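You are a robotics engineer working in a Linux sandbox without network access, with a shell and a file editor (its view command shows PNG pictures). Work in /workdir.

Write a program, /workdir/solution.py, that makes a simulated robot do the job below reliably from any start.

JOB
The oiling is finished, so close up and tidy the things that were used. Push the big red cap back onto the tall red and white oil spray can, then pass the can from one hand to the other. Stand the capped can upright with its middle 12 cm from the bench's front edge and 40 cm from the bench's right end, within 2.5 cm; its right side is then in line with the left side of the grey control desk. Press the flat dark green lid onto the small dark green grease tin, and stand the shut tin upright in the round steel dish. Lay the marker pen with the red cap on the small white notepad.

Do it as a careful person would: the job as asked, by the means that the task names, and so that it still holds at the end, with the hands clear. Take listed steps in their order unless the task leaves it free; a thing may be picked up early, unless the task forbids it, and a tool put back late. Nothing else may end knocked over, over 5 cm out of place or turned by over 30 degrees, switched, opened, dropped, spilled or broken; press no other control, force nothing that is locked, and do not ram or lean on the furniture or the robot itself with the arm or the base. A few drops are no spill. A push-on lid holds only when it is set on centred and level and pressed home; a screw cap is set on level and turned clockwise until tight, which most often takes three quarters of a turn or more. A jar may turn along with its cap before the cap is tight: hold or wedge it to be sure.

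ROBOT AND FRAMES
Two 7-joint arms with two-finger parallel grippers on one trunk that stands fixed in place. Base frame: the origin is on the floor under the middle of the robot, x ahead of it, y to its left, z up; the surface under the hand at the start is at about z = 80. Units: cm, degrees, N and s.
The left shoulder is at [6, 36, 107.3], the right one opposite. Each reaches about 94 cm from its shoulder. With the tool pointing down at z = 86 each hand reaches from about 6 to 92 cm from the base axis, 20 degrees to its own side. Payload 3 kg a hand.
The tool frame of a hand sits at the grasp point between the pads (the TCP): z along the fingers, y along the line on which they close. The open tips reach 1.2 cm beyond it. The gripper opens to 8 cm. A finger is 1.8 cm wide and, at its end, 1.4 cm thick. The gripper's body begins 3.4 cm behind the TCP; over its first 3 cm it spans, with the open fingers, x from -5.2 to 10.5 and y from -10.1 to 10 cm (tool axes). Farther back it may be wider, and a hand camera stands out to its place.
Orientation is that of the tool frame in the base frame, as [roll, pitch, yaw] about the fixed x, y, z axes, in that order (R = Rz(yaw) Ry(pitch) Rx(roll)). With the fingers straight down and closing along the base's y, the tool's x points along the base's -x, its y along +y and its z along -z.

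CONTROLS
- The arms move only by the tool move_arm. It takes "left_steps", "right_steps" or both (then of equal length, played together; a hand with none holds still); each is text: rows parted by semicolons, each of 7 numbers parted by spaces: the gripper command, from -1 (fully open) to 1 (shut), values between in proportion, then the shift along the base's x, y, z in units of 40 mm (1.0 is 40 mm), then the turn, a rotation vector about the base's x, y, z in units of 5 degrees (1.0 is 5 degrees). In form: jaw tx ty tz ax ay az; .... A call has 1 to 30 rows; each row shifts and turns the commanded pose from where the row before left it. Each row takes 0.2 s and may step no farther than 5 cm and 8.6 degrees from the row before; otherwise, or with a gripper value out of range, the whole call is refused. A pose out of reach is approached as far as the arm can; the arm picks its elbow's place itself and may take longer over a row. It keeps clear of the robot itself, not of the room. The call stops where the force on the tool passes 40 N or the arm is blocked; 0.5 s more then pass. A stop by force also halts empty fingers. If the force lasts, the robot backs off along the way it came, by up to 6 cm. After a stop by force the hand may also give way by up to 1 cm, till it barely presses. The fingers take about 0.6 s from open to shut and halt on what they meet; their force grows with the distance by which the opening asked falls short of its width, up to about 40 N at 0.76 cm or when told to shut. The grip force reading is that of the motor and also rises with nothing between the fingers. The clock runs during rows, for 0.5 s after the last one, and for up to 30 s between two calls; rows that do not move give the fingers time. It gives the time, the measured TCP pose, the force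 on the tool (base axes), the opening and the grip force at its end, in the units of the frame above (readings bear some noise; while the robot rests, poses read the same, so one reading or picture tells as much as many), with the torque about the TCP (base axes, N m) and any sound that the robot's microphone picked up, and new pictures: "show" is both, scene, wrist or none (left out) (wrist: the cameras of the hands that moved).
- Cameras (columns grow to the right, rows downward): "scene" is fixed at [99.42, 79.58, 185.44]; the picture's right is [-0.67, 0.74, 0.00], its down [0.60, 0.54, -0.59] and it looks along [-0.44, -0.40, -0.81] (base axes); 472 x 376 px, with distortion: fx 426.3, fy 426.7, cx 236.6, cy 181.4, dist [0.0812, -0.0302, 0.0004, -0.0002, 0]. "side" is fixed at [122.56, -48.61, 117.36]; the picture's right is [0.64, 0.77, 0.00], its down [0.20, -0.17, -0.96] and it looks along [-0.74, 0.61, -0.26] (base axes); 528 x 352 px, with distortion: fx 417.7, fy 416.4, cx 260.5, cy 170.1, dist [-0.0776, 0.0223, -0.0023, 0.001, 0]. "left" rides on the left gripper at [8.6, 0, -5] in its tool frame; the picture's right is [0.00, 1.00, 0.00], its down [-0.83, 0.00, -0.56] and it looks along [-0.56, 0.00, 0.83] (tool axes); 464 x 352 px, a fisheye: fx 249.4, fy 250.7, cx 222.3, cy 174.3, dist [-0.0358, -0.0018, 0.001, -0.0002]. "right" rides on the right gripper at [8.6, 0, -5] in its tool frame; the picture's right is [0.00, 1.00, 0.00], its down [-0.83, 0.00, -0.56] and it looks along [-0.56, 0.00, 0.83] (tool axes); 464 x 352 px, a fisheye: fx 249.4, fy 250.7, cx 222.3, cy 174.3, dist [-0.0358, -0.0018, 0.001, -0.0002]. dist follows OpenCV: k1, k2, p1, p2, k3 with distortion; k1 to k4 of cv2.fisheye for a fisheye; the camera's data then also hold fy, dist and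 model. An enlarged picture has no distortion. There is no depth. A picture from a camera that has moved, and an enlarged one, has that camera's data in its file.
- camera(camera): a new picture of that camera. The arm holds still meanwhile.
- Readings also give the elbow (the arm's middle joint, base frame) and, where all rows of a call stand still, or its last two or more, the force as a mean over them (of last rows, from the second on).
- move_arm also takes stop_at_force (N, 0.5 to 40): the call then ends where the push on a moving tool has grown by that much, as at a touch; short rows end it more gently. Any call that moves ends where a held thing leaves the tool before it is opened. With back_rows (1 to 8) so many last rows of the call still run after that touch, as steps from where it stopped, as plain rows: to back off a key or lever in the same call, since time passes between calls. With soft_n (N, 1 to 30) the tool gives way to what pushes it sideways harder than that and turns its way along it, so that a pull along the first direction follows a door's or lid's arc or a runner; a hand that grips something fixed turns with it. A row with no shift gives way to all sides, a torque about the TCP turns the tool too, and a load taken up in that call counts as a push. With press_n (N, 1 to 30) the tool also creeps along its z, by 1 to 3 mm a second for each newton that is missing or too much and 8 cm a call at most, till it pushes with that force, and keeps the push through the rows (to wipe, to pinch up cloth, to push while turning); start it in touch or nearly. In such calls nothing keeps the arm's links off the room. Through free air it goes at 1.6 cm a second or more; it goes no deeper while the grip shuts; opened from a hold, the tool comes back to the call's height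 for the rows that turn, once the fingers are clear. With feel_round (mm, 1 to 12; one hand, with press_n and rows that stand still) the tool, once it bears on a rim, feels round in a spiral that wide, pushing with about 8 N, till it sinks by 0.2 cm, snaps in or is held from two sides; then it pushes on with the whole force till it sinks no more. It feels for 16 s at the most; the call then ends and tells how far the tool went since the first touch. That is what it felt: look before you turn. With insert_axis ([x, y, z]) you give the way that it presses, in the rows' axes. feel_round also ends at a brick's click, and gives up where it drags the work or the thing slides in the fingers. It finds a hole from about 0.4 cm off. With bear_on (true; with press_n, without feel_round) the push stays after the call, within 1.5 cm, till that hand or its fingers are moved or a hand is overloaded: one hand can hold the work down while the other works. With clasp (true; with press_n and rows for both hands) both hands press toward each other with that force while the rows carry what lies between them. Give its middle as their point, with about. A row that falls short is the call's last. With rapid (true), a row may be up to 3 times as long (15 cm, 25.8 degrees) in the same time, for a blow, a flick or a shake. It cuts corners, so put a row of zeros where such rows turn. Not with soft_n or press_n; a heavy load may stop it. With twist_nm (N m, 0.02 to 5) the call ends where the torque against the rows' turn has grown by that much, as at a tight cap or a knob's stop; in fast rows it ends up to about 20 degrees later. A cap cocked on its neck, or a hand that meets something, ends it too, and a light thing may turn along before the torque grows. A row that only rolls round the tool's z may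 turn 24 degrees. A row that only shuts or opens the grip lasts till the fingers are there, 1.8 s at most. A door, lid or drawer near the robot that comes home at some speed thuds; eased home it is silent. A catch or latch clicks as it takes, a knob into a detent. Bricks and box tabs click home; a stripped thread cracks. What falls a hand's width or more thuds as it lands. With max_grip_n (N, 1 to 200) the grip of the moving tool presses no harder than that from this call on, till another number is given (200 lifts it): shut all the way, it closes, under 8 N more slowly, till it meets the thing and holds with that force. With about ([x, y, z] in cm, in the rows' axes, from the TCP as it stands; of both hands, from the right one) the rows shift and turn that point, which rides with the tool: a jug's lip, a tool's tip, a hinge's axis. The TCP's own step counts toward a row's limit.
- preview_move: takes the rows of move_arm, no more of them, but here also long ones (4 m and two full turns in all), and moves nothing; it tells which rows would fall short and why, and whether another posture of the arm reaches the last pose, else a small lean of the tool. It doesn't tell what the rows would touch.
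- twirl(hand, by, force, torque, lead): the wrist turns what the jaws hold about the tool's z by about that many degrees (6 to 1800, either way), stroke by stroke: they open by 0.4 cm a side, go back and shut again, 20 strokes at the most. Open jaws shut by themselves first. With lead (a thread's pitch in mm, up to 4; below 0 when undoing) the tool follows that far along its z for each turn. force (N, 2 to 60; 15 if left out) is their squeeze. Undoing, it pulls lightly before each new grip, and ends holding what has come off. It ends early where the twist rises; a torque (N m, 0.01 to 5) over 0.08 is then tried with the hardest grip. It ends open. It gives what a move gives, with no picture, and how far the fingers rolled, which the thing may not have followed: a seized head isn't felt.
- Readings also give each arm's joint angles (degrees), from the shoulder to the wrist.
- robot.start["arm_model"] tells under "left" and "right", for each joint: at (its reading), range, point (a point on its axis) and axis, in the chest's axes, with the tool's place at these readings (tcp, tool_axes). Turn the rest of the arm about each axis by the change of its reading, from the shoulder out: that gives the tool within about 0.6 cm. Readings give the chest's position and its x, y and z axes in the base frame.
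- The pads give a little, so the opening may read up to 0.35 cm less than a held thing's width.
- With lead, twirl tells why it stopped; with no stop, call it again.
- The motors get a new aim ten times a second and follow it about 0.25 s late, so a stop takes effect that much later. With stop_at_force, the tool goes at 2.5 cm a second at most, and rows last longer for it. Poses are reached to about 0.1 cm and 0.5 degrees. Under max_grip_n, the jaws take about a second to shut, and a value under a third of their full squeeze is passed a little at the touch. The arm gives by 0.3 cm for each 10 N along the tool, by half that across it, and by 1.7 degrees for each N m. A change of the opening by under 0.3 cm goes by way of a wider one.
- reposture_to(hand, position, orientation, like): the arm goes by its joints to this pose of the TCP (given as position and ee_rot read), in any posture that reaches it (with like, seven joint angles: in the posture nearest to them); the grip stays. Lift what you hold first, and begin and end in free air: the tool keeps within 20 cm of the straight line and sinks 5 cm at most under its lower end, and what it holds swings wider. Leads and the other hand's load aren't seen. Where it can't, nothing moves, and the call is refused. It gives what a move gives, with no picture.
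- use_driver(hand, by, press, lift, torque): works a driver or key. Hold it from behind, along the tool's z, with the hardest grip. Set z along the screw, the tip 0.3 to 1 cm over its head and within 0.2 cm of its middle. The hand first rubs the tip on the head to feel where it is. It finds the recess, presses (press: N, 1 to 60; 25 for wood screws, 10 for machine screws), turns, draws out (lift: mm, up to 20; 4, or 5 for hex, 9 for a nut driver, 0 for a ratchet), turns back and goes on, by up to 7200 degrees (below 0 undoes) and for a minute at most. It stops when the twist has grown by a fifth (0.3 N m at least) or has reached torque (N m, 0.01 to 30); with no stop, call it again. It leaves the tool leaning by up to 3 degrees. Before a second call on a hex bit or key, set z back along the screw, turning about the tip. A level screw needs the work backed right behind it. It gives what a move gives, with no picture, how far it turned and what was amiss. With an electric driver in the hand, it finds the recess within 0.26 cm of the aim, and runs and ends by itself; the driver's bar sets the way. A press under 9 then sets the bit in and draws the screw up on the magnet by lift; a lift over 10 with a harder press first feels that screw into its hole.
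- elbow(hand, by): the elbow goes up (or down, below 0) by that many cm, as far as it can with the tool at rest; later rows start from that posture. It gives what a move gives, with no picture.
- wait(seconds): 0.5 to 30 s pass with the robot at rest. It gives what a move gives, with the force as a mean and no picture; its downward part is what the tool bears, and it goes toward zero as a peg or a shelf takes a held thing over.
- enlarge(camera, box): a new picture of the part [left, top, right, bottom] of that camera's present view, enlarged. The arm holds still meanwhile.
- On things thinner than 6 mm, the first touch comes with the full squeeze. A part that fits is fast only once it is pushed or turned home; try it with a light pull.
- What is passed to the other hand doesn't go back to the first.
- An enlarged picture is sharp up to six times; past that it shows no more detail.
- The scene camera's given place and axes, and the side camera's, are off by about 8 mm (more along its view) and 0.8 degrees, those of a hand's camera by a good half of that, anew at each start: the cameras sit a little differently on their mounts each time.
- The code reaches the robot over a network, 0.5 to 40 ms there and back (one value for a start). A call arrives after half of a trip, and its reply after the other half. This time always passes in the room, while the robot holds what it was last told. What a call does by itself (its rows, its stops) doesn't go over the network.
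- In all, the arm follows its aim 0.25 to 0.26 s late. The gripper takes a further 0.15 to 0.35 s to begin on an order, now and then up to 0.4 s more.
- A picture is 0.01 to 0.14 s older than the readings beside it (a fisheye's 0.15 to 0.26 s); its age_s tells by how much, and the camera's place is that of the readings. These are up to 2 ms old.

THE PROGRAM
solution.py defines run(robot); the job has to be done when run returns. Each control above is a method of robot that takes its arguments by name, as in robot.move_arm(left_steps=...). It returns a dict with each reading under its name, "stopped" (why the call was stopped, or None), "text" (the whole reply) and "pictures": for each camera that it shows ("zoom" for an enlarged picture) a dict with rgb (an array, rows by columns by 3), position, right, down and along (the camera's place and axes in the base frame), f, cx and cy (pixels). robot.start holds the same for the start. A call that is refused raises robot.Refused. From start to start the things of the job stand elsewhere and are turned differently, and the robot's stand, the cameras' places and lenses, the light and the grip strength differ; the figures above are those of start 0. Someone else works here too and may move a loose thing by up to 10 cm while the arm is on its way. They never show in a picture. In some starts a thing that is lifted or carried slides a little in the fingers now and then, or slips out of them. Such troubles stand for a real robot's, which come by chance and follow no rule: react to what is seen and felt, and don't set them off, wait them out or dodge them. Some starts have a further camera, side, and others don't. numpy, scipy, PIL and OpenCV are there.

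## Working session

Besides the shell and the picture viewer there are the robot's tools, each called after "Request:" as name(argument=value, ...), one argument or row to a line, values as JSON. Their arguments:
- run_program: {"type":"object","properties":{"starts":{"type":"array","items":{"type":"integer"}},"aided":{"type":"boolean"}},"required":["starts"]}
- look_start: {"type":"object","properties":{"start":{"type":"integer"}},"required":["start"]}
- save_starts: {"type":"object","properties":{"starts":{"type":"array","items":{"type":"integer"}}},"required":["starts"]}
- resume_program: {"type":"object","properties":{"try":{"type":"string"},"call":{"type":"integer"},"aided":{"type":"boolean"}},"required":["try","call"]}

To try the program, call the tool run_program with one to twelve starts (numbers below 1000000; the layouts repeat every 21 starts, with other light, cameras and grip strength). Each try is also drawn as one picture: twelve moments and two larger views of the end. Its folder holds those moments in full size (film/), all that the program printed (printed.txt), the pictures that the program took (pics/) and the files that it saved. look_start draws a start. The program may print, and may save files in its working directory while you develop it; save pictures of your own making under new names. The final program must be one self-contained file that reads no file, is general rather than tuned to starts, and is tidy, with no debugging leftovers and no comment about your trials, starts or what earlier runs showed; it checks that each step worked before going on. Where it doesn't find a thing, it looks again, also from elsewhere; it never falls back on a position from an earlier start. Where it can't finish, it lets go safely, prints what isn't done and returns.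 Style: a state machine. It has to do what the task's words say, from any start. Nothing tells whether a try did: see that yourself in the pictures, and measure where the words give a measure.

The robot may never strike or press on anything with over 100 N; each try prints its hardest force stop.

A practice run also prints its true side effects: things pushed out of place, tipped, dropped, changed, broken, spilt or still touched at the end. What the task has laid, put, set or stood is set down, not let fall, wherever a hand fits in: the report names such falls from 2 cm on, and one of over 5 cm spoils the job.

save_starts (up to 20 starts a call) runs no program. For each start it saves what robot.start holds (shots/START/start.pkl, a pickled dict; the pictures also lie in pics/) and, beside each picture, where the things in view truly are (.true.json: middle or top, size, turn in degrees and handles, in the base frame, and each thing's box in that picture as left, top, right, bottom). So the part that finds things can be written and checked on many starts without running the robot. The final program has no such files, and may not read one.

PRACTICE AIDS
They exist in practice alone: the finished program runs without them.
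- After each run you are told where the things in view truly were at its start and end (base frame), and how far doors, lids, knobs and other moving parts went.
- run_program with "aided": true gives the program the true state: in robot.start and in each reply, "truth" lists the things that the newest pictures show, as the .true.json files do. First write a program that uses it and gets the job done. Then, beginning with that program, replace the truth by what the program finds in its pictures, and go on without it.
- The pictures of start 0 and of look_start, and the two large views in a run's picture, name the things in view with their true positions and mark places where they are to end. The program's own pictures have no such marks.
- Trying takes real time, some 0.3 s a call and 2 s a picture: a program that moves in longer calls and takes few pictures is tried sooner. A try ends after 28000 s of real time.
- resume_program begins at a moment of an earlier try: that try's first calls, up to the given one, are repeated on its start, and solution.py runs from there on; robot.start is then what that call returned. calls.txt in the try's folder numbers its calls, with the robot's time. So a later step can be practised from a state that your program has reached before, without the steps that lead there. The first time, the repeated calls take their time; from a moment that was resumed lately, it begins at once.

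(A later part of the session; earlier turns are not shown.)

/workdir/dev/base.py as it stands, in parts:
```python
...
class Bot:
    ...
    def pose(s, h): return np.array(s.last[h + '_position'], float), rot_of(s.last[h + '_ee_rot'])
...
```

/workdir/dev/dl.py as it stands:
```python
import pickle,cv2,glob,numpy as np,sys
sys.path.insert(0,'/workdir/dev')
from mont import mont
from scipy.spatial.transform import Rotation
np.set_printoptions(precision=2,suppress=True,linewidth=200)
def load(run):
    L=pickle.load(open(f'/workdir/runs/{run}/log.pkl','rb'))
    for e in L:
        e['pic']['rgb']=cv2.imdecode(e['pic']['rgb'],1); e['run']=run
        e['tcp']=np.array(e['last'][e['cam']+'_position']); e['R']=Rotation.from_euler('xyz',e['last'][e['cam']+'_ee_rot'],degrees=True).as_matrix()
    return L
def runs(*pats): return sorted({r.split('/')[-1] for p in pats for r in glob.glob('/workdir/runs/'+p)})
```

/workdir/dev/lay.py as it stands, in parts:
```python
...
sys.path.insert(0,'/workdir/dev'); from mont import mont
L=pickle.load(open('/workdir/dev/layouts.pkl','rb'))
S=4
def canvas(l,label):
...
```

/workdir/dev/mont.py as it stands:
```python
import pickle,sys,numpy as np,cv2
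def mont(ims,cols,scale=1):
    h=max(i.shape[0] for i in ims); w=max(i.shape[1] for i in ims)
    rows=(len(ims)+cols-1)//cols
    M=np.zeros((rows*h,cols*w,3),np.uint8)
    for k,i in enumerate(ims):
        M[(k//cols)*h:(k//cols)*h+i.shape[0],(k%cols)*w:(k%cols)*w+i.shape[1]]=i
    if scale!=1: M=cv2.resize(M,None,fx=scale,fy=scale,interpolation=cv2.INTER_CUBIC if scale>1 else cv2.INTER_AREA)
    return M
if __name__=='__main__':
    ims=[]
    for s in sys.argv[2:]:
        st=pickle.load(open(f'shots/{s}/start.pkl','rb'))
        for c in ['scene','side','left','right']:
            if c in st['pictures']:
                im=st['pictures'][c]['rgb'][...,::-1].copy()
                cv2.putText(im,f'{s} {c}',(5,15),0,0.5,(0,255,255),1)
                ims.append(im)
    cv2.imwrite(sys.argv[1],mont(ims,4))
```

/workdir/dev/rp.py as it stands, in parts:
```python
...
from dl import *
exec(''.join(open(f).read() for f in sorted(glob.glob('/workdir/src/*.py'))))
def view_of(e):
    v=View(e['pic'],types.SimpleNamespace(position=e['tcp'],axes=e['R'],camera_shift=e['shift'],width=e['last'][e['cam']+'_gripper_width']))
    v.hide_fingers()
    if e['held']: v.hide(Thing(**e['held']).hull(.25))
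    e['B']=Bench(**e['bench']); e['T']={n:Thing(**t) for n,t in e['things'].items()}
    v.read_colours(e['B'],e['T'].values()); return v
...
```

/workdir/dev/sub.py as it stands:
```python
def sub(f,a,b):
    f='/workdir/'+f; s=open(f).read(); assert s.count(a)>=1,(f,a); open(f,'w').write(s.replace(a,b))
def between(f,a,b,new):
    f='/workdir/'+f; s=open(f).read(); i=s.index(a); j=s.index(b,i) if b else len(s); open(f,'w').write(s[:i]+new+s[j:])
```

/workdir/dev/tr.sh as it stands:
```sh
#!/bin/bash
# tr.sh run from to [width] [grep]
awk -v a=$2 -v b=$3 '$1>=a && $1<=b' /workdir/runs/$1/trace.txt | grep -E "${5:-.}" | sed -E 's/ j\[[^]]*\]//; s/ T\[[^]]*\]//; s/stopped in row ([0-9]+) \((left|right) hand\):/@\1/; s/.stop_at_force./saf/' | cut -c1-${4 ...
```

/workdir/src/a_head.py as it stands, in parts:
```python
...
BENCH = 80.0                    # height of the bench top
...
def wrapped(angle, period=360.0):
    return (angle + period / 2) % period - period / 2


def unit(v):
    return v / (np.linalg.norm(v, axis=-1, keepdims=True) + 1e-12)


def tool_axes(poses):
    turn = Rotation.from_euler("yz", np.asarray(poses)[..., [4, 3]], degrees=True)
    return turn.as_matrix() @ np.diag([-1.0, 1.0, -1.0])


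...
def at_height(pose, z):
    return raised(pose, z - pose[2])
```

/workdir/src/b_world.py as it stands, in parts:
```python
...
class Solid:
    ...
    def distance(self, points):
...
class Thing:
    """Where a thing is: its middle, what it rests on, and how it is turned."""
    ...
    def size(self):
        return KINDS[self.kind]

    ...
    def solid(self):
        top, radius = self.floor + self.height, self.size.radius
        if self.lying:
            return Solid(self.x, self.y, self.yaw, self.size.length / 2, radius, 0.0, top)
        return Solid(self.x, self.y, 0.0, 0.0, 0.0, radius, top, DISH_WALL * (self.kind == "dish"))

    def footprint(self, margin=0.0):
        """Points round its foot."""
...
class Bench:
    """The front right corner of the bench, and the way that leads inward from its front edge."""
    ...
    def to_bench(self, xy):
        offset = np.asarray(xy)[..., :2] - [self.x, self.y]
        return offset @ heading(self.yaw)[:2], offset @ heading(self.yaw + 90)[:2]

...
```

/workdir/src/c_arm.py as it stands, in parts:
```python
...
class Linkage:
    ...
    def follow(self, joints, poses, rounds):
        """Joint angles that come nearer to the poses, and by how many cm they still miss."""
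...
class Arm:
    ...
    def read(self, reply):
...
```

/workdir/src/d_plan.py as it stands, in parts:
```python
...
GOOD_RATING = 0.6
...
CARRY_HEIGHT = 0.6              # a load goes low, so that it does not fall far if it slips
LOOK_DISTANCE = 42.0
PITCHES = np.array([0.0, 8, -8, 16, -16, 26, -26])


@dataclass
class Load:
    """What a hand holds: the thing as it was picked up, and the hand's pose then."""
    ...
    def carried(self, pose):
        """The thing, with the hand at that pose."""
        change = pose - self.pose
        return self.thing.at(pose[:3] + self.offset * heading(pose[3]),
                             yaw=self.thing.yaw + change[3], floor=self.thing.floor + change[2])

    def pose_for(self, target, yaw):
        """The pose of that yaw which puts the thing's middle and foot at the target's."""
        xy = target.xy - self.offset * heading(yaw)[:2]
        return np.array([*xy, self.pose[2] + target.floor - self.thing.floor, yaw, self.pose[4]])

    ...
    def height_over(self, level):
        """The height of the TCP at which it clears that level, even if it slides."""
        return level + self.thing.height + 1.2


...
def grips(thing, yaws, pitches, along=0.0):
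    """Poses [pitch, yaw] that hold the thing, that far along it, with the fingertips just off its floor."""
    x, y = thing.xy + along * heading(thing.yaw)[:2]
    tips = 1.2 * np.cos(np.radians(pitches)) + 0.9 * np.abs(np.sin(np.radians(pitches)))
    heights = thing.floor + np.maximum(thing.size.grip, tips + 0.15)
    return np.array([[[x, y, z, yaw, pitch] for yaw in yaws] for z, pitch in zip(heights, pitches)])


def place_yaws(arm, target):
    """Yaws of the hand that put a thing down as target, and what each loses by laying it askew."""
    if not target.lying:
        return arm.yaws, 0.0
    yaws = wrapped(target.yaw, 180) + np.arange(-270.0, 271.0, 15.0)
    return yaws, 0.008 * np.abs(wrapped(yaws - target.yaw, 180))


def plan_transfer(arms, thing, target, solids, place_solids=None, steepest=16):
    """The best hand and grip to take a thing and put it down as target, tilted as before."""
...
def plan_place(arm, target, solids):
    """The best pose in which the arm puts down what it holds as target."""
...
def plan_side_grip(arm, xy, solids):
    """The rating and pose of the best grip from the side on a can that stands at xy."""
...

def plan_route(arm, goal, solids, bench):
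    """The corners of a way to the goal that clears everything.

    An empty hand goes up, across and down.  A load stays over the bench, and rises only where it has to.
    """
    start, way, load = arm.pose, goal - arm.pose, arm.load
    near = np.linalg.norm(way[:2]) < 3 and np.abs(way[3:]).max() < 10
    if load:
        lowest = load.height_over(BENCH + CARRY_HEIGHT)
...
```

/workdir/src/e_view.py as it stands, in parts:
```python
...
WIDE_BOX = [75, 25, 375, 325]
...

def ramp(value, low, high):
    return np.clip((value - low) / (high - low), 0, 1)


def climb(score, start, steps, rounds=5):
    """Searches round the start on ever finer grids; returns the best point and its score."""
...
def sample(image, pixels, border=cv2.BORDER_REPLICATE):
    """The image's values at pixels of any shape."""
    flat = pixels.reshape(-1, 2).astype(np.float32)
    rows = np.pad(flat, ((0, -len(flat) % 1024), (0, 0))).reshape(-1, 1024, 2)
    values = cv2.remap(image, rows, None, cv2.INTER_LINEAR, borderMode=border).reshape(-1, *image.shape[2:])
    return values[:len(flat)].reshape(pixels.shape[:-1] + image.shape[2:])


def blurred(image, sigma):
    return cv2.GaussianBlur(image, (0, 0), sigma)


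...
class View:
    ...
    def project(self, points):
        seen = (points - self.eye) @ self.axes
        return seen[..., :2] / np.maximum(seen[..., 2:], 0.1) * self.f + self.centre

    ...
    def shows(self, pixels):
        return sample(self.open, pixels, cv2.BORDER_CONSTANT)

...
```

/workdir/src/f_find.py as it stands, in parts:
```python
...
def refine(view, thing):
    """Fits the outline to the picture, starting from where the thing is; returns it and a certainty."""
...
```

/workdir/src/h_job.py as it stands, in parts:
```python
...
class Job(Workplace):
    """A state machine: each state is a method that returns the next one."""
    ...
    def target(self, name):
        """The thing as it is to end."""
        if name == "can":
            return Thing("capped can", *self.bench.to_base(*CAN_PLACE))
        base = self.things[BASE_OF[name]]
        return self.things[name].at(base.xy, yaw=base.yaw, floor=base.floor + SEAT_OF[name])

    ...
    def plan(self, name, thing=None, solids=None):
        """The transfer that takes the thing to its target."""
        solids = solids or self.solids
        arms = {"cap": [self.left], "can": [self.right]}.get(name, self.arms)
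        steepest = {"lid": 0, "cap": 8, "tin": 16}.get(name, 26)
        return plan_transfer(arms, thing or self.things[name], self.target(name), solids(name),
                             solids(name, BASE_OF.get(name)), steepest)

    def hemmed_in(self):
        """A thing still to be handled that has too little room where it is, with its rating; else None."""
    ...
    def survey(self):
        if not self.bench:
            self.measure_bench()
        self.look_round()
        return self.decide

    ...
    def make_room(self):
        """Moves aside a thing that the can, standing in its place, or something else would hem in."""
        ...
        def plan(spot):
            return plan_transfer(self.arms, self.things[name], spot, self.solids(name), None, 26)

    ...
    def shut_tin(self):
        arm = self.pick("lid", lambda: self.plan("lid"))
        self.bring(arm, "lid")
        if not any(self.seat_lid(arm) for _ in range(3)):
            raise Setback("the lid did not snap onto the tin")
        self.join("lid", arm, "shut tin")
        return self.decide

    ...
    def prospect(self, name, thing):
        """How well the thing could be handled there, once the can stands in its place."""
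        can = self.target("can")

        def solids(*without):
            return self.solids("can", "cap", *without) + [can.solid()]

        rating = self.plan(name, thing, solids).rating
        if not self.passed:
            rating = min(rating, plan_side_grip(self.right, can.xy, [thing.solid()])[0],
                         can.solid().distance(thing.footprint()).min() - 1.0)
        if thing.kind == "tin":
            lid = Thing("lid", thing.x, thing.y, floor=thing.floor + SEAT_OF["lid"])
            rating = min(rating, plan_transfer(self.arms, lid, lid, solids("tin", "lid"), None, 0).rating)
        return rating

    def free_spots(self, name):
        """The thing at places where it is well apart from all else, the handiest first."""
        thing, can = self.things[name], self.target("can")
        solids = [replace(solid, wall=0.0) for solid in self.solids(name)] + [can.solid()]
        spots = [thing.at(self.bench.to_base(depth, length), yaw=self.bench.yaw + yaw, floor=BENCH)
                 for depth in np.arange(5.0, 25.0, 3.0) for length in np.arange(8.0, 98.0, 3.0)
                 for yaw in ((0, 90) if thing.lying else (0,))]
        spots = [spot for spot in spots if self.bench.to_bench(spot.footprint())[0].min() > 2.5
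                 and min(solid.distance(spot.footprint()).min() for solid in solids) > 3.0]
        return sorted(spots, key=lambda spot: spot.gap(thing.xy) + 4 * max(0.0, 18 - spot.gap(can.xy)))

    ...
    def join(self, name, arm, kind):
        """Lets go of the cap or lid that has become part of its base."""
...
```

View /workdir/dev/a.png

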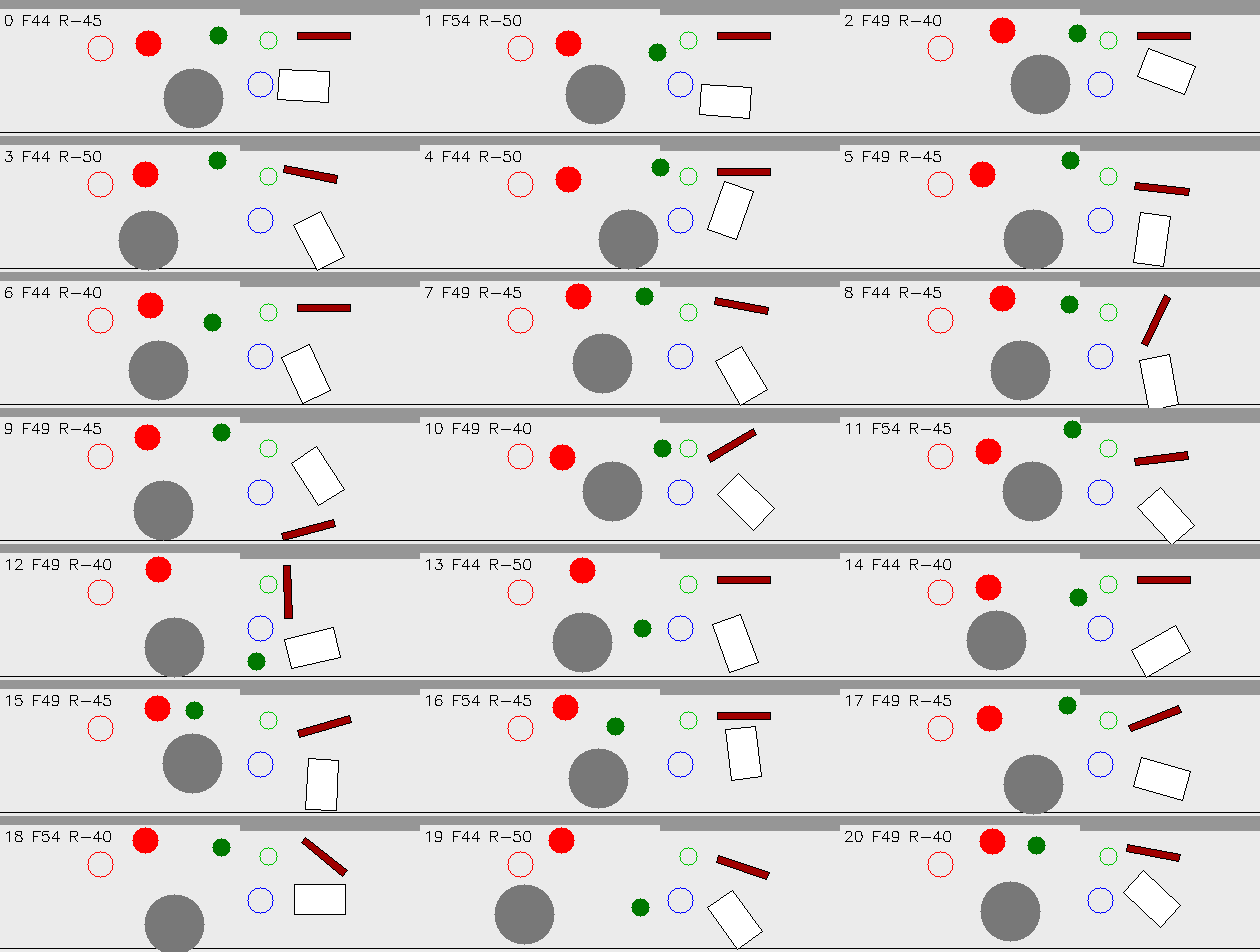

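```bash
cd /workdir && dev/tr.sh 023_start67 140 185 200 'lay_pen.*(close|lower|travel)|route|seen'; cat > dev/offl.py <<'EOF'
import sys,pickle,time,types,glob
exec(''.join(open(f).read() for f in sorted(glob.glob('/workdir/src/*.py'))))
np.set_printoptions(precision=2,suppress=True,linewidth=200)
L=pickle.load(open('/workdir/dev/layouts.pkl','rb'))
def setup(s):
    robot=types.SimpleNamespace(start=pickle.load(open(f'/workdir/shots/{s}/start.pkl','rb')))
    l=L[s]; j=Job(robot); j.bench=Bench(*l['bench'][:2],0); l.setdefault('cap',(j.bench.x+21,j.bench.y+80,0))
    j.things={n:Thing(n,*l[n],lying=n in('pen','pad')) for n in l if n!='bench'}
    return j
def put_arm(arm,pose):
    for part in np.linspace(0,1,12)[1:]:
        q,_=arm.linkage.follow(arm.joints[None],(arm.pose+part*(pose-arm.pose))[None],3); arm.joints=q[0]
    arm.pose=pose.copy(); arm.position=pose[:3].copy()
EOF
cat > /tmp/t.py <<'EOF'
exec(open('/workdir/dev/offl.py').read())
j=setup(4); T=j.things; del T['cap'],T['lid']; T['can']=j.target('can'); T['tin']=j.target('tin')
t=j.target('pen'); a=j.right
yaws,ask=place_yaws(a,t)
for p in (0,16,-16,26,-26):
    P=grips(t,yaws,np.array([p]))[0]; room,slack=a.survey(P,j.solids('pen','pad'),3.0)
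    print(p,' '.join('%d:%.1f/%d'%(y,r,s) for y,r,s in zip(yaws,room,slack) if -110<y<230))
tr=j.plan('pen'); print(tr.rating,tr.pick,tr.opening)
EOF
python3 /tmp/t.py
```

```text
146   seen tin [-0.03  0.09] missing []
150   seen tin [-0.1   0.14] missing []
153   route tin 0.6s (69 -6 h0.0) (69 -6 h0.0) (69 -6 h2.2) (66 13 h2.2) (66 13 h2.2) (61 9 h2.2) (61 9 h3.2) (60 8 h3.2) (60 8 h7.2) (52 3 h7.2) (52 3 h7.1) (51 2 h7.1) (51 2 h7.1)
157   seen dish [-0.08  0.15] missing []
162 t277.4 lay_pen/pick/travel/park/move l n16  -> [42.06, 46.04, 110.08] [-179.9, -0.1, -179.9] w8.00 F[0.2, -0.3, 0.3]  
163 t281.0 lay_pen/pick/travel/move r n15  -> [67.94, -25.87, 100.87] [179.6, -0.2, -90.2] w2.83 F[-0.3, 0.3, 0.3]  
164 t281.7 lay_pen/pick/travel/descend/move r n1  -> [67.89, -25.86, 100.73] [179.7, -0.2, -90.4] w2.83 F[-0.1, 0.5, 0.1]  
165 t287.6 lay_pen/pick/travel/descend/feel r n27 {saf: 5.0} -> [67.79, -25.96, 87.47] [179.7, -0.2, -90.4] w2.83 F[-0.9, 0.3, -0.5]  
167   seen pen [ 0.13 -0.06] missing []
171   seen pen [ 0.13 -0.01] missing []
173 t296.1 lay_pen/pick/close/set_opening r n1  -> [68.06, -25.95, 81.57] [179.7, -0.2, -90.4] w1.61 F[0.03, 0.07, -0.17]  
173   route pen 0.9s (68 -26 h0.0) (68 -26 h0.0) (68 -26 h2.0) (68 -26 h2.0) (68 -26 h3.0) (67 -26 h3.0) (67 -26 h4.0) (58 -23 h4.0) (58 -23 h3.4)
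174 t301.6 lay_pen/bring/travel/move r n20  -> [58.15, -22.89, 84.77] [179.7, -0.5, -78.7] w1.60 F[-0.3, 0.1, 0.0]  
176   seen pad [-0.   -0.06] missing []
178 t305.8 lay_pen/set_down/lower/feel r n13 {saf: 3.0} -> [58.39, -22.51, 82.98] [179.7, -0.5, -78.7] w1.60 F[-0.5, -1.1, 0.1] @9 touch 
179 t306.9 lay_pen/set_down/lower/let_go/set_opening r n1  -> [58.39, -22.51, 82.98] [179.7, -0.5, -78.7] w3.07 F[0.15, 0.05, 0.11]  
0 -109:0.6/-23 -94:-1.2/5 -79:-1.0/20 -64:-1.2/35 -49:0.7/45 -34:2.6/45 -19:0.0/45 -4:-1.0/45 11:-0.4/45 26:-1.0/45 41:0.1/45 56:0.4/45 71:0.9/45 86:2.0/45 101:3.5/45 116:2.0/45 131:0.8/45 146:0.4/45 161:0.0/45 176:-1.0/45 191:-0.4/33 206:-1.0/18 221:0.1/3
16 -109:1.1/24 -94:0.1/37 -79:0.4/46 -64:0.1/48 -49:1.1/51 -34:3.3/53 -19:1.1/55 -4:-0.7/57 11:-0.6/57 26:-1.0/57 41:-2.0/56 56:-1.3/55 71:-2.3/53 86:-1.3/50 101:0.1/47 116:-1.4/45 131:-2.3/43 146:-1.3/41 161:-2.0/39 176:-1.0/37 191:-0.6/36 206:-0.7/27 221:1.1/1
-16 -109:0.6/-31 -94:-2.5/-27 -79:-2.8/-22 -64:-2.4/5 -49:0.7/17 -34:0.3/32 -19:-2.0/39 -4:-1.0/37 11:-0.6/35 26:-0.7/35 41:1.1/37 56:2.9/39 71:2.9/41 86:2.9/44 101:2.9/46 116:2.9/49 131:2.9/51 146:2.9/54 161:1.1/49 176:-0.7/39 191:-0.6/29 206:-1.0/18 221:-2.0/8
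26 -109:1.8/42 -94:1.3/44 -79:1.7/48 -64:1.3/52 -49:1.8/56 -34:3.4/60 -19:1.8/63 -4:-0.3/65 11:-0.6/65 26:-1.0/65 41:-2.3/65 56:-1.4/62 71:-3.7/58 86:-3.0/54 101:-2.5/50 116:-3.1/46 131:-3.7/43 146:-1.3/42 161:-2.2/41 176:-1.0/31 191:-0.6/17 206:-0.3/20 221:1.9/33
-26 -109:-0.7/-34 -94:-2.4/-31 -79:-3.2/-28 -64:-2.3/-24 -49:-0.7/-20 -34:-0.9/6 -19:-2.2/14 -4:-1.0/25 11:-0.6/19 26:-0.3/21 41:1.1/27 56:1.1/40 71:1.1/42 86:1.1/45 101:1.1/49 116:1.1/53 131:1.1/57 146:1.1/54 161:1.1/45 176:-0.3/36 191:-0.6/27 206:-1.0/18 221:-2.3/9
0.7062273574750695 [ 68.   -26.    81.55  90.     0.  ] 2.8
```

```bash
cd /workdir && cp -r src dev/old/src4 && cat > /tmp/e2.py <<'EOF'
import sys; sys.path.insert(0,'/workdir/dev')
from sub import *
sub('src/e_view.py','''def ramp(value, low, high):
    return np.clip((value - low) / (high - low), 0, 1)


''','')
sub('src/a_head.py','''def tool_axes(poses):''','''def ramp(value, low, high):
    return np.clip((value - low) / (high - low), 0, 1)


def tool_axes(poses):''')
sub('src/d_plan.py','''    return yaws, 0.008 * np.abs(wrapped(yaws - target.yaw, 180))''','''    return yaws, np.minimum((wrapped(yaws - target.yaw, 180) / 40) ** 2, 1.2)''')
sub('src/d_plan.py','''PITCHES = np.array([0.0, 8, -8, 16, -16, 26, -26])
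''','''PITCHES = np.array([0.0, 8, -8, 16, -16, 26, -26])
BENDS = np.mgrid[-16:17:2.0, -16:17:2.0].reshape(2, -1).T       # to the side, after one and two thirds of a way
''')
between('src/d_plan.py','def plan_route(',None,'''def bent_paths(start, goal, bends):
    """For each pair of bends, 25 points from the start to the goal; every eighth is a corner."""
    share = np.linspace(0, 3, 25)
    swerve = np.array([np.interp(share, range(4), [0, *bend, 0]) for bend in bends])
    paths = np.tile(np.linspace(start, goal, 25), (len(bends), 1, 1))
    paths[..., :2] += swerve[..., None] * unit(goal[:2] - start[:2])[::-1] * [-1, 1]
    return paths


def path_risks(paths, thing, solids, bench):
    """For each path, how far it leads the thing over others or past the bench's edge; bare bench counts little."""
    middles = (paths[:, 1:, :2] + paths[:, :-1, :2]) / 2
    feet = np.pad(middles, ((0, 0), (0, 0), (0, 1)), constant_values=BENCH)
    gap = np.min([solid.distance(feet) for solid in solids], 0) - thing.size.radius
    risk = 0.1 + ramp(gap, 1.5, 0.8) + 5 * ramp(bench.to_bench(middles)[0], 5.0, 3.0)
    return (risk * np.linalg.norm(np.diff(paths[..., :2], axis=1), axis=2)).sum(1)


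def plan_route(arm, goal, solids, bench):
    """The corners of a way to the goal that clears everything.

    An empty hand goes up, across and down.  A load goes round other things, and rises only where it has to.
    """
    start, load, bends = arm.pose, arm.load, np.zeros((1, 2))
    near = np.linalg.norm((goal - start)[:2]) < 3 and np.abs((goal - start)[3:]).max() < 10
    if load:
        heights = load.height_over(BENCH + CARRY_HEIGHT) + np.r_[0:7:1.0, 7:28:1.5]
    else:
        heights = (max(start[2], goal[2]) if near else BENCH + 21) + np.r_[0:27:2.0]
    if load and not near:
        safest = path_risks(bent_paths(start, goal, BENDS), load.thing, solids, bench).argsort()[:4]
        bends = np.vstack([bends, BENDS[safest], np.outer([4, -4, 8, -8, 13, -13], [1, 1])])
    paths = bent_paths(start, goal, bends)
    poses = np.repeat(paths[:, None], len(heights), 1)
    poses[..., 2] = heights[:, None]

    def survey(poses):
        return arm.survey(poses, solids, max(arm.opening, arm.width), load)

    room, slack = survey(poses)
    ends, _ = survey(np.array([poses[0, 0, 0], at_height(goal, max(heights[0], goal[2]))]))
    wanted = np.minimum(2.2, np.linspace(*ends.clip(0.6), 25) + np.hanning(25) * 6)
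    shortfall = np.maximum.accumulate(np.maximum(wanted - room, 0)[:, ::-1], 1)[:, ::-1] ** 2
    levels = (shortfall + (0.03 if load else 0.005) * heights[:, None]).argmin(1)
    needed = heights[levels]
    if not load:
        return [at_height(pose, max(pose[2], needed.max())) for pose in (start, goal)] + [goal]

    needed[:, [0, -1]] = np.maximum(needed[:, [0, -1]], [start[2], goal[2]])
    stairs = np.minimum(np.maximum.accumulate(needed, 1)[:, 1:], np.maximum.accumulate(needed[:, ::-1], 1)[:, :0:-1])
    exposure = ((stairs - heights[0] + 1) * np.linalg.norm(np.diff(paths[..., :2], axis=1), axis=2)).sum(1)
    strained = np.take_along_axis(slack, levels[:, None], 1).min((1, 2)) < 3
    best = (np.take_along_axis(shortfall, levels[:, None], 1).max((1, 2)) + 0.003 * exposure
            + 0.02 * path_risks(paths, load.thing, solids, bench) + 10 * (strained & bends.any(1))).argmin()

    corners, before = [], start[2]
    for k, height in enumerate(stairs[best]):
        if abs(height - before) > 0.05 or (k in (8, 16) and bends[best].any()):
            corners += [at_height(paths[best, k], before), at_height(paths[best, k], height)]
        before = height
    return [*corners, at_height(goal, before), goal]


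''')
sub('src/h_job.py','''                         can.solid().distance(thing.footprint()).min() - 1.0)
''','''                         can.solid().distance(thing.footprint()).min() - 1.0)
            paths, others = bent_paths(self.things["can"].xy, can.xy, BENDS), self.solids("can", "cap", "lid", name)
            if (path_risks(paths, can, [*others, thing.solid()], self.bench).min()
                    > path_risks(paths, can, others, self.bench).min() + 2):
                rating = min(rating, GOOD_RATING - 0.4)     # the can would have to be carried over it
''')
EOF
python3 /tmp/e2.py && cat > dev/sim.py <<'EOF'
# offline walk through the job with ideal handling: prints the routes
exec(open('/workdir/dev/offl.py').read())
sys.path.insert(0,'/workdir/dev'); import lay
from mont import mont
from multiprocessing import Pool
COL=dict(can=(255,0,0),tin=(0,120,0),lid=(0,200,200),pen=(200,0,200),cap=(0,0,255))
def walk(s):
    j=setup(s); T=j.things; im,P=lay.canvas(L[s],str(s)); out=[]; t0=time.time()
    def carry(name,tr,target,base=None,over=None):
        arm=tr.arm; put_arm(arm,tr.pick); arm.load=Load(name,T[name],tr.pick,2*T[name].size.radius); arm.opening=0; arm.width=arm.load.width
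        if name=='can':
            place=arm.load.pose_for(target,plan_side_grip(j.right,target.xy,j.solids())[1][3])
        else: place=plan_place(arm,target,j.solids(base))
        lvl=T[base].floor+T[base].height+1.2 if base else BENCH+CARRY_HEIGHT
        R=[arm.pose,*plan_route(arm,at_height(place,arm.load.height_over(lvl)),j.solids(),j.bench)]
        H=[arm.load.carried(p).floor-80 for p in R]; h0=arm.load.play+.6; hi=0
        for a,b,h in zip(R,R[1:],H):
            cv2.line(im,P(*a[:2]),P(*b[:2]),COL[name],1 if h<h0+.5 else 3); hi+=np.linalg.norm((a-b)[:2])*(h>h0+.5)
        out.append('%s%s %.1f h%.0f/%.0f'%(name,arm.side[0],tr.rating,max(H),hi)+(' askew %d'%wrapped(place[3]-target.yaw,180) if name=='pen' else ''))
        T[name]=arm.load.carried(place) if name=='pen' else target; arm.load=None; put_arm(arm,arm.home); arm.width=8
    j.pick=lambda name,plan:(name,plan())
    j.put=lambda a,best:(carry(a[0],a[1],best),cv2.circle(im,P(*best.xy),9,COL[a[0]],1))
    for a in j.arms: put_arm(a,a.home)
    while j.hemmed_in(): j.make_room()
    out.append('|')
    carry('cap',j.plan('cap'),j.target('cap'),'can'); del T['cap']; j.loose.remove('cap'); T['can']=replace(T['can'],kind='capped can')
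    carry('can',plan_transfer([j.left],T['can'],j.target('can'),j.solids('can'),None,0),j.target('can')); j.passed=True; j.set_at['can']=T['can'].xy
    while j.hemmed_in(): j.make_room()
    carry('lid',j.plan('lid'),j.target('lid'),'tin'); del T['lid']; j.loose.remove('lid'); T['tin']=replace(T['tin'],kind='shut tin')
    carry('tin',j.plan('tin'),j.target('tin'),'dish'); carry('pen',j.plan('pen'),j.target('pen'),'pad')
    return im,'%2d '%s+' '.join(out)+' %.0fs'%(time.time()-t0)
if __name__=='__main__':
    R=Pool(4).map(walk,[int(a) for a in sys.argv[1:]] or range(21))
    print('\n'.join(r[1] for r in R)); cv2.imwrite('/workdir/dev/a.png',mont([r[0] for r in R],3))
EOF
nproc; OMP_NUM_THREADS=1 OPENBLAS_NUM_THREADS=1 python3 dev/sim.py
```

```text
2
 0 tinl 1.2 h9/24 lidr 1.2 h4/25 | capl 0.9 h22/12 canl 1.5 h4/0 lidr 1.5 h16/62 tinr 1.5 h7/12 penr 1.0 h6/8 askew 0 64s
 1 tinr 1.3 h4/0 lidr 0.9 h3/5 | capl 0.9 h22/12 canl 1.5 h4/0 lidr 1.4 h16/23 tinr 1.3 h7/12 penr 1.0 h5/8 askew -15 65s
 2 tinl 0.8 h9/25 lidr 1.3 h2/5 | capl 1.3 h22/16 canl 1.5 h4/0 lidl 1.5 h16/51 tinl 1.5 h7/11 penr 1.0 h4/8 askew 0 58s
 3 lidr 1.0 h4/28 | capl 0.9 h22/12 canl 1.5 h4/0 lidr 1.2 h7/38 tinl 1.4 h7/12 penr 0.9 h4/8 askew 0 25s
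 4 lidr 0.7 h3/19 | capl 0.9 h22/12 canl 1.5 h4/0 lidr 1.4 h16/30 tinl 1.4 h7/13 penr 0.7 h4/20 askew -15 28s
 5 lidr 1.2 h4/23 | capl 0.6 h22/10 canl 1.5 h4/0 lidr 1.2 h16/38 tinl 1.3 h7/12 penr 0.8 h4/18 askew 30 65s
 6 tinl 1.0 h13/1 lidl 1.3 h3/5 | capl 1.0 h22/12 canl 1.5 h4/0 lidl 1.5 h16/36 tinl 1.5 h7/11 penr 1.0 h4/9 askew 0 59s
 7 lidl 0.8 h6/29 | capl 1.5 h22/14 canl 1.5 h4/0 lidl 1.3 h7/25 tinl 1.3 h7/12 penr 0.7 h4/8 askew 0 27s
 8 lidr 1.0 h4/16 | capl 1.5 h22/15 canl 1.5 h4/0 lidr 1.2 h16/31 tinl 1.5 h7/12 penr 1.2 h4/21 askew 0 53s
 9 lidl 0.8 h6/33 | capl 1.1 h22/12 canl 1.5 h4/0 lidl 1.0 h7/31 tinl 1.3 h7/11 penr 1.2 h5/10 askew 15 57s
10 tinl 0.9 h13/25 lidl 1.1 h6/47 | capl 0.8 h22/11 canl 1.5 h4/0 lidl 1.1 h7/8 tinl 1.5 h7/11 penr 1.2 h4/14 askew 0 58s
11 tinl 0.5 h13/22 lidr 0.9 h6/41 | capl 0.8 h22/14 canl 1.5 h4/0 lidl 0.9 h7/9 tinl 1.5 h7/11 penr 1.2 h4/9 askew 0 84s
12 tinr 1.5 h7/10 lidr 0.8 h4/25 | capl 1.5 h22/14 canl 1.5 h4/0 lidr 1.1 h7/8 tinr 1.5 h12/40 penr 0.7 h4/12 askew 0 95s
13 lidl 0.8 h14/32 | capl 1.5 h22/15 canl 1.5 h4/0 lidl 0.7 h7/34 tinl 0.9 h7/11 penr 1.0 h4/8 askew 0 30s
14 tinl 1.3 h4/0 lidr 1.3 h1/0 | capl 0.9 h22/12 canl 1.5 h4/0 lidr 1.4 h16/30 tinl 1.5 h7/11 penr 1.0 h4/8 askew 0 64s
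15 tinl 0.4 h17/17 lidl 1.0 h6/39 | capl 1.1 h22/15 canl 1.5 h4/0 lidl 0.9 h7/13 tinl 1.5 h7/12 penr 1.1 h4/10 askew 0 59s
16 tinl 0.8 h16/16 lidl 0.8 h6/33 penr 0.1 h3/5 askew 0 | capl 0.8 h22/11 canl 1.5 h4/0 lidl 0.8 h7/9 tinl 1.5 h7/11 penr 1.4 h4/7 askew 0 85s
17 lidr 1.1 h4/10 | capl 1.0 h22/12 canl 1.5 h4/0 lidr 1.1 h7/36 tinl 1.4 h7/12 penr 1.1 h4/13 askew 0 15s
18 lidl 0.7 h13/26 | capl 1.1 h22/12 canl 1.5 h4/0 lidl 1.2 h7/20 tinl 1.5 h7/12 penr 1.2 h4/11 askew 0 54s
19 lidr 1.1 h2/10 | capl 0.7 h22/13 canl 1.5 h4/0 lidl 1.0 h7/14 tinl 1.1 h7/11 penr 1.2 h4/9 askew 15 29s
20 tinl 0.8 h17/21 lidl 1.1 h1/0 | capl 1.3 h22/13 canl 1.5 h4/0 lidl 1.3 h7/25 tinl 1.5 h7/12 penr 0.9 h4/8 askew 0 54s
```

View /workdir/dev/a.png

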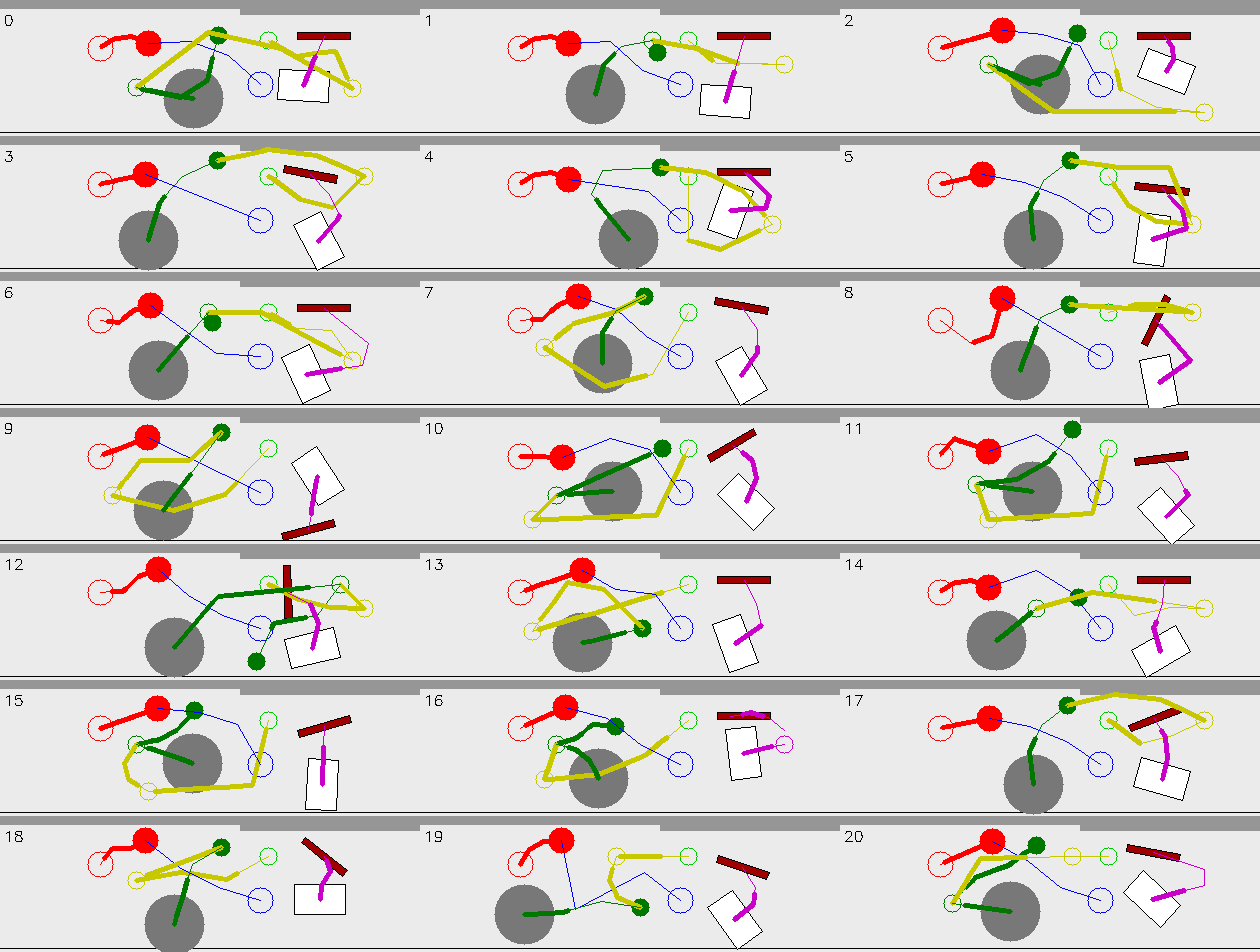

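```bash
cd /workdir && cat > /tmp/e3.py <<'EOF'
import sys; sys.path.insert(0,'/workdir/dev')
from sub import *
sub('src/h_job.py','''            paths, others = bent_paths(self.things["can"].xy, can.xy, BENDS), self.solids("can", "cap", "lid", name)
            if (path_risks(paths, can, [*others, thing.solid()], self.bench).min()
                    > path_risks(paths, can, others, self.bench).min() + 2):
                rating = min(rating, GOOD_RATING - 0.4)     # the can would have to be carried over it
''','')
sub('src/h_job.py','''        return sorted(spots, key=''','''        if name != "can" and not self.passed:
            paths = bent_paths(self.things["can"].xy, can.xy, BENDS)
            way = paths[path_risks(paths, can, self.solids("can", "cap", "lid", name), self.bench).argmin()]
            spots = [spot for spot in spots if min(map(spot.gap, way)) > can.size.radius + spot.size.radius + 1.5]
        return sorted(spots, key=''')
between('src/d_plan.py','def path_risks(','def plan_route(','''def path_risks(paths, thing, solids, bench):
    """For each path, its length weighted by how ill the thing would fare if it fell there."""
    middles = (paths[:, 1:, :2] + paths[:, :-1, :2]) / 2
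    feet = np.pad(middles, ((0, 0), (0, 0), (0, 1)), constant_values=BENCH)
    on_things = np.max([ramp(solid.distance(feet) - thing.size.radius, 1.5, 0.8)
                        * min(1.0, (solid.top - BENCH) * thing.height / 20) for solid in solids], 0)
    off_work_area = ramp(np.abs(bench.to_bench(middles)[0] - 16), 10.5, 12.5)
    return ((0.1 + on_things + 5 * off_work_area) * np.linalg.norm(np.diff(paths[..., :2], axis=1), axis=2)).sum(1)


''')
EOF
python3 /tmp/e3.py && OMP_NUM_THREADS=1 OPENBLAS_NUM_THREADS=1 python3 dev/sim.py
```

```text
 0 lidr 1.2 h3/20 | capl 0.9 h22/12 canl 1.5 h10/9 lidr 1.5 h16/39 tinl 1.5 h7/11 penr 1.0 h6/8 askew 0 26s
 1 lidr 0.8 h2/6 | capl 0.9 h22/12 canl 1.5 h4/0 lidr 0.7 h16/29 tinr 0.9 h14/19 penr 1.0 h5/8 askew -15 54s
 2 lidr 0.8 h4/25 | capl 1.5 h22/16 canl 1.5 h10/11 lidr 1.2 h16/35 tinl 1.5 h7/12 penr 1.0 h4/8 askew 0 24s
 3 lidr 1.0 h4/29 | capl 0.9 h22/12 canl 1.5 h4/0 lidr 1.2 h16/37 tinl 1.4 h7/12 penr 0.9 h4/10 askew 0 21s
 4 lidr 0.7 h3/18 | capl 0.9 h22/12 canl 1.5 h4/0 lidr 1.4 h16/30 tinl 1.4 h7/13 penr 0.7 h4/20 askew -15 25s
 5 lidr 1.2 h4/22 | capl 0.6 h22/10 canl 1.5 h4/0 lidr 1.2 h16/34 tinl 1.3 h7/12 penr 0.8 h4/19 askew 30 55s
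 6 lidr 1.2 h3/6 | capl 1.0 h22/12 canl 1.5 h4/0 lidr 1.5 h19/32 tinl 1.5 h7/12 penr 1.0 h4/9 askew 0 23s
 7 lidl 0.8 h6/29 | capl 1.5 h22/14 canl 1.5 h4/0 lidl 1.3 h7/25 tinl 1.3 h7/12 penr 0.7 h4/11 askew 0 25s
 8 lidr 1.0 h4/16 | capl 1.5 h22/15 canl 1.5 h4/0 lidr 1.2 h16/31 tinl 1.5 h7/12 penr 1.2 h4/17 askew 0 50s
 9 lidl 0.8 h6/30 | capl 1.1 h22/12 canl 1.5 h4/0 lidl 1.0 h7/31 tinl 1.3 h7/11 penr 1.2 h5/10 askew 15 48s
10 lidr 0.6 h4/14 | capl 0.8 h22/11 canl 1.5 h10/12 lidr 1.1 h16/27 tinr 1.2 h12/17 penr 1.1 h4/12 askew 0 24s
11 tinl 0.5 h13/22 lidr 0.9 h6/34 | capl 0.8 h22/14 canl 1.5 h4/0 lidl 0.9 h7/9 tinl 1.5 h7/11 penr 1.2 h4/11 askew 0 80s
12 tinr 1.5 h7/10 lidr 0.8 h4/25 | capl 1.5 h22/14 canl 1.5 h4/0 lidr 1.1 h7/8 tinr 1.5 h12/40 penr 0.7 h4/12 askew 0 80s
13 lidl 0.8 h7/35 | capl 1.5 h22/15 canl 1.5 h4/0 lidl 0.7 h7/34 tinl 0.9 h7/11 penr 1.0 h4/9 askew 0 27s
14 tinl 1.4 h4/0 lidr 0.9 h3/5 | capl 0.9 h22/12 canl 1.5 h4/0 lidr 1.4 h16/27 tinl 1.4 h7/11 penr 1.0 h4/8 askew 0 53s
15 lidl 1.0 h6/32 | capl 1.4 h22/13 canl 1.5 h10/14 lidl 1.0 h7/26 tinl 1.5 h7/12 penr 1.1 h4/10 askew 0 26s
16 lidl 0.8 h6/27 penr 0.1 h3/8 askew 0 | capl 1.1 h22/11 canl 1.5 h10/12 lidl 1.1 h7/22 tinl 1.5 h7/11 penr 1.4 h4/7 askew 0 47s
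17 lidr 1.1 h4/10 | capl 1.0 h22/12 canl 1.5 h4/0 lidr 1.1 h16/33 tinl 1.4 h7/12 penr 1.1 h4/13 askew 0 12s
18 lidl 0.7 h13/26 | capl 1.1 h22/12 canl 1.5 h4/0 lidl 1.2 h7/20 tinl 1.5 h7/12 penr 1.2 h4/11 askew 0 44s
19 lidr 1.2 h4/13 | capl 0.7 h22/13 canl 1.5 h4/0 lidr 0.9 h16/37 tinl 1.1 h7/11 penr 1.2 h4/9 askew 15 17s
20 lidl 1.2 h3/24 | capl 1.3 h22/13 canl 1.5 h10/8 lidl 1.5 h16/45 tinl 1.5 h7/11 penr 0.9 h4/8 askew 0 26s
```

```bash
cd /workdir && cat > /tmp/t.py <<'EOF'
import sys; sys.path.insert(0,'/workdir/dev')
from rp import *
rows=[]
for r in runs('022_*','023_*','024_start1','024_start10'):
    for e in load(r)[:40]:
        t=e['truth'].get('cap')
        if not t or not e['bench'] or e['box']!=WIDE_BOX or e['held'] or t['centre'][2]>83 or 'measure' in e['tag']: continue
        v=view_of(e); th,c=refine(v,Thing('cap',*t['centre'][:2]))
        if c<.3: continue
        a=np.arange(16)*np.pi/8; ring=lambda R,z:np.c_[th.x+R*np.cos(a),th.y+R*np.sin(a),0*a+z]
        im=blurred(v.rgb,1.0); p=v.project(ring(2.5,84.5)); ok=v.shows(p)>.9
        g=v.project(ring(6,80)); grey=np.median(sample(im,g),0)
        face=sample(im,p)[ok]/grey; rim=sample(im,v.project(ring(3.15,84.5)))/grey
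        rows.append((t['tilt']>90,'look_round' in e['tag'],np.percentile(face[:,0],25),np.median(face[:,0]),np.median(face[:,0])/np.median(rim[:,0]),c))
R=np.array(rows,float)
for up in (0,1):
    for far in (0,1):
        m=(R[:,0]==up)&(R[:,1]==far); print(up,far,m.sum(),[np.percentile(R[m,k],[0,10,50,90,100]).round(2).tolist() for k in (2,3,4)])
EOF
python3 /tmp/t.py
```

```text
0 0 56 [[0.83, 0.9, 0.99, 1.05, 1.09], [0.95, 1.01, 1.07, 1.11, 1.12], [0.91, 1.0, 1.14, 1.26, 1.34]]
0 1 58 [[1.05, 1.09, 1.11, 1.14, 1.21], [1.06, 1.1, 1.12, 1.19, 1.25], [1.12, 1.14, 1.18, 1.26, 1.31]]
1 0 14 [[0.5, 0.5, 0.52, 0.53, 0.54], [0.52, 0.52, 0.57, 0.6, 0.6], [0.59, 0.59, 0.64, 0.73, 0.77]]
1 1 14 [[0.45, 0.46, 0.48, 0.49, 0.5], [0.5, 0.51, 0.53, 0.54, 0.55], [0.59, 0.61, 0.65, 0.68, 0.69]]
```

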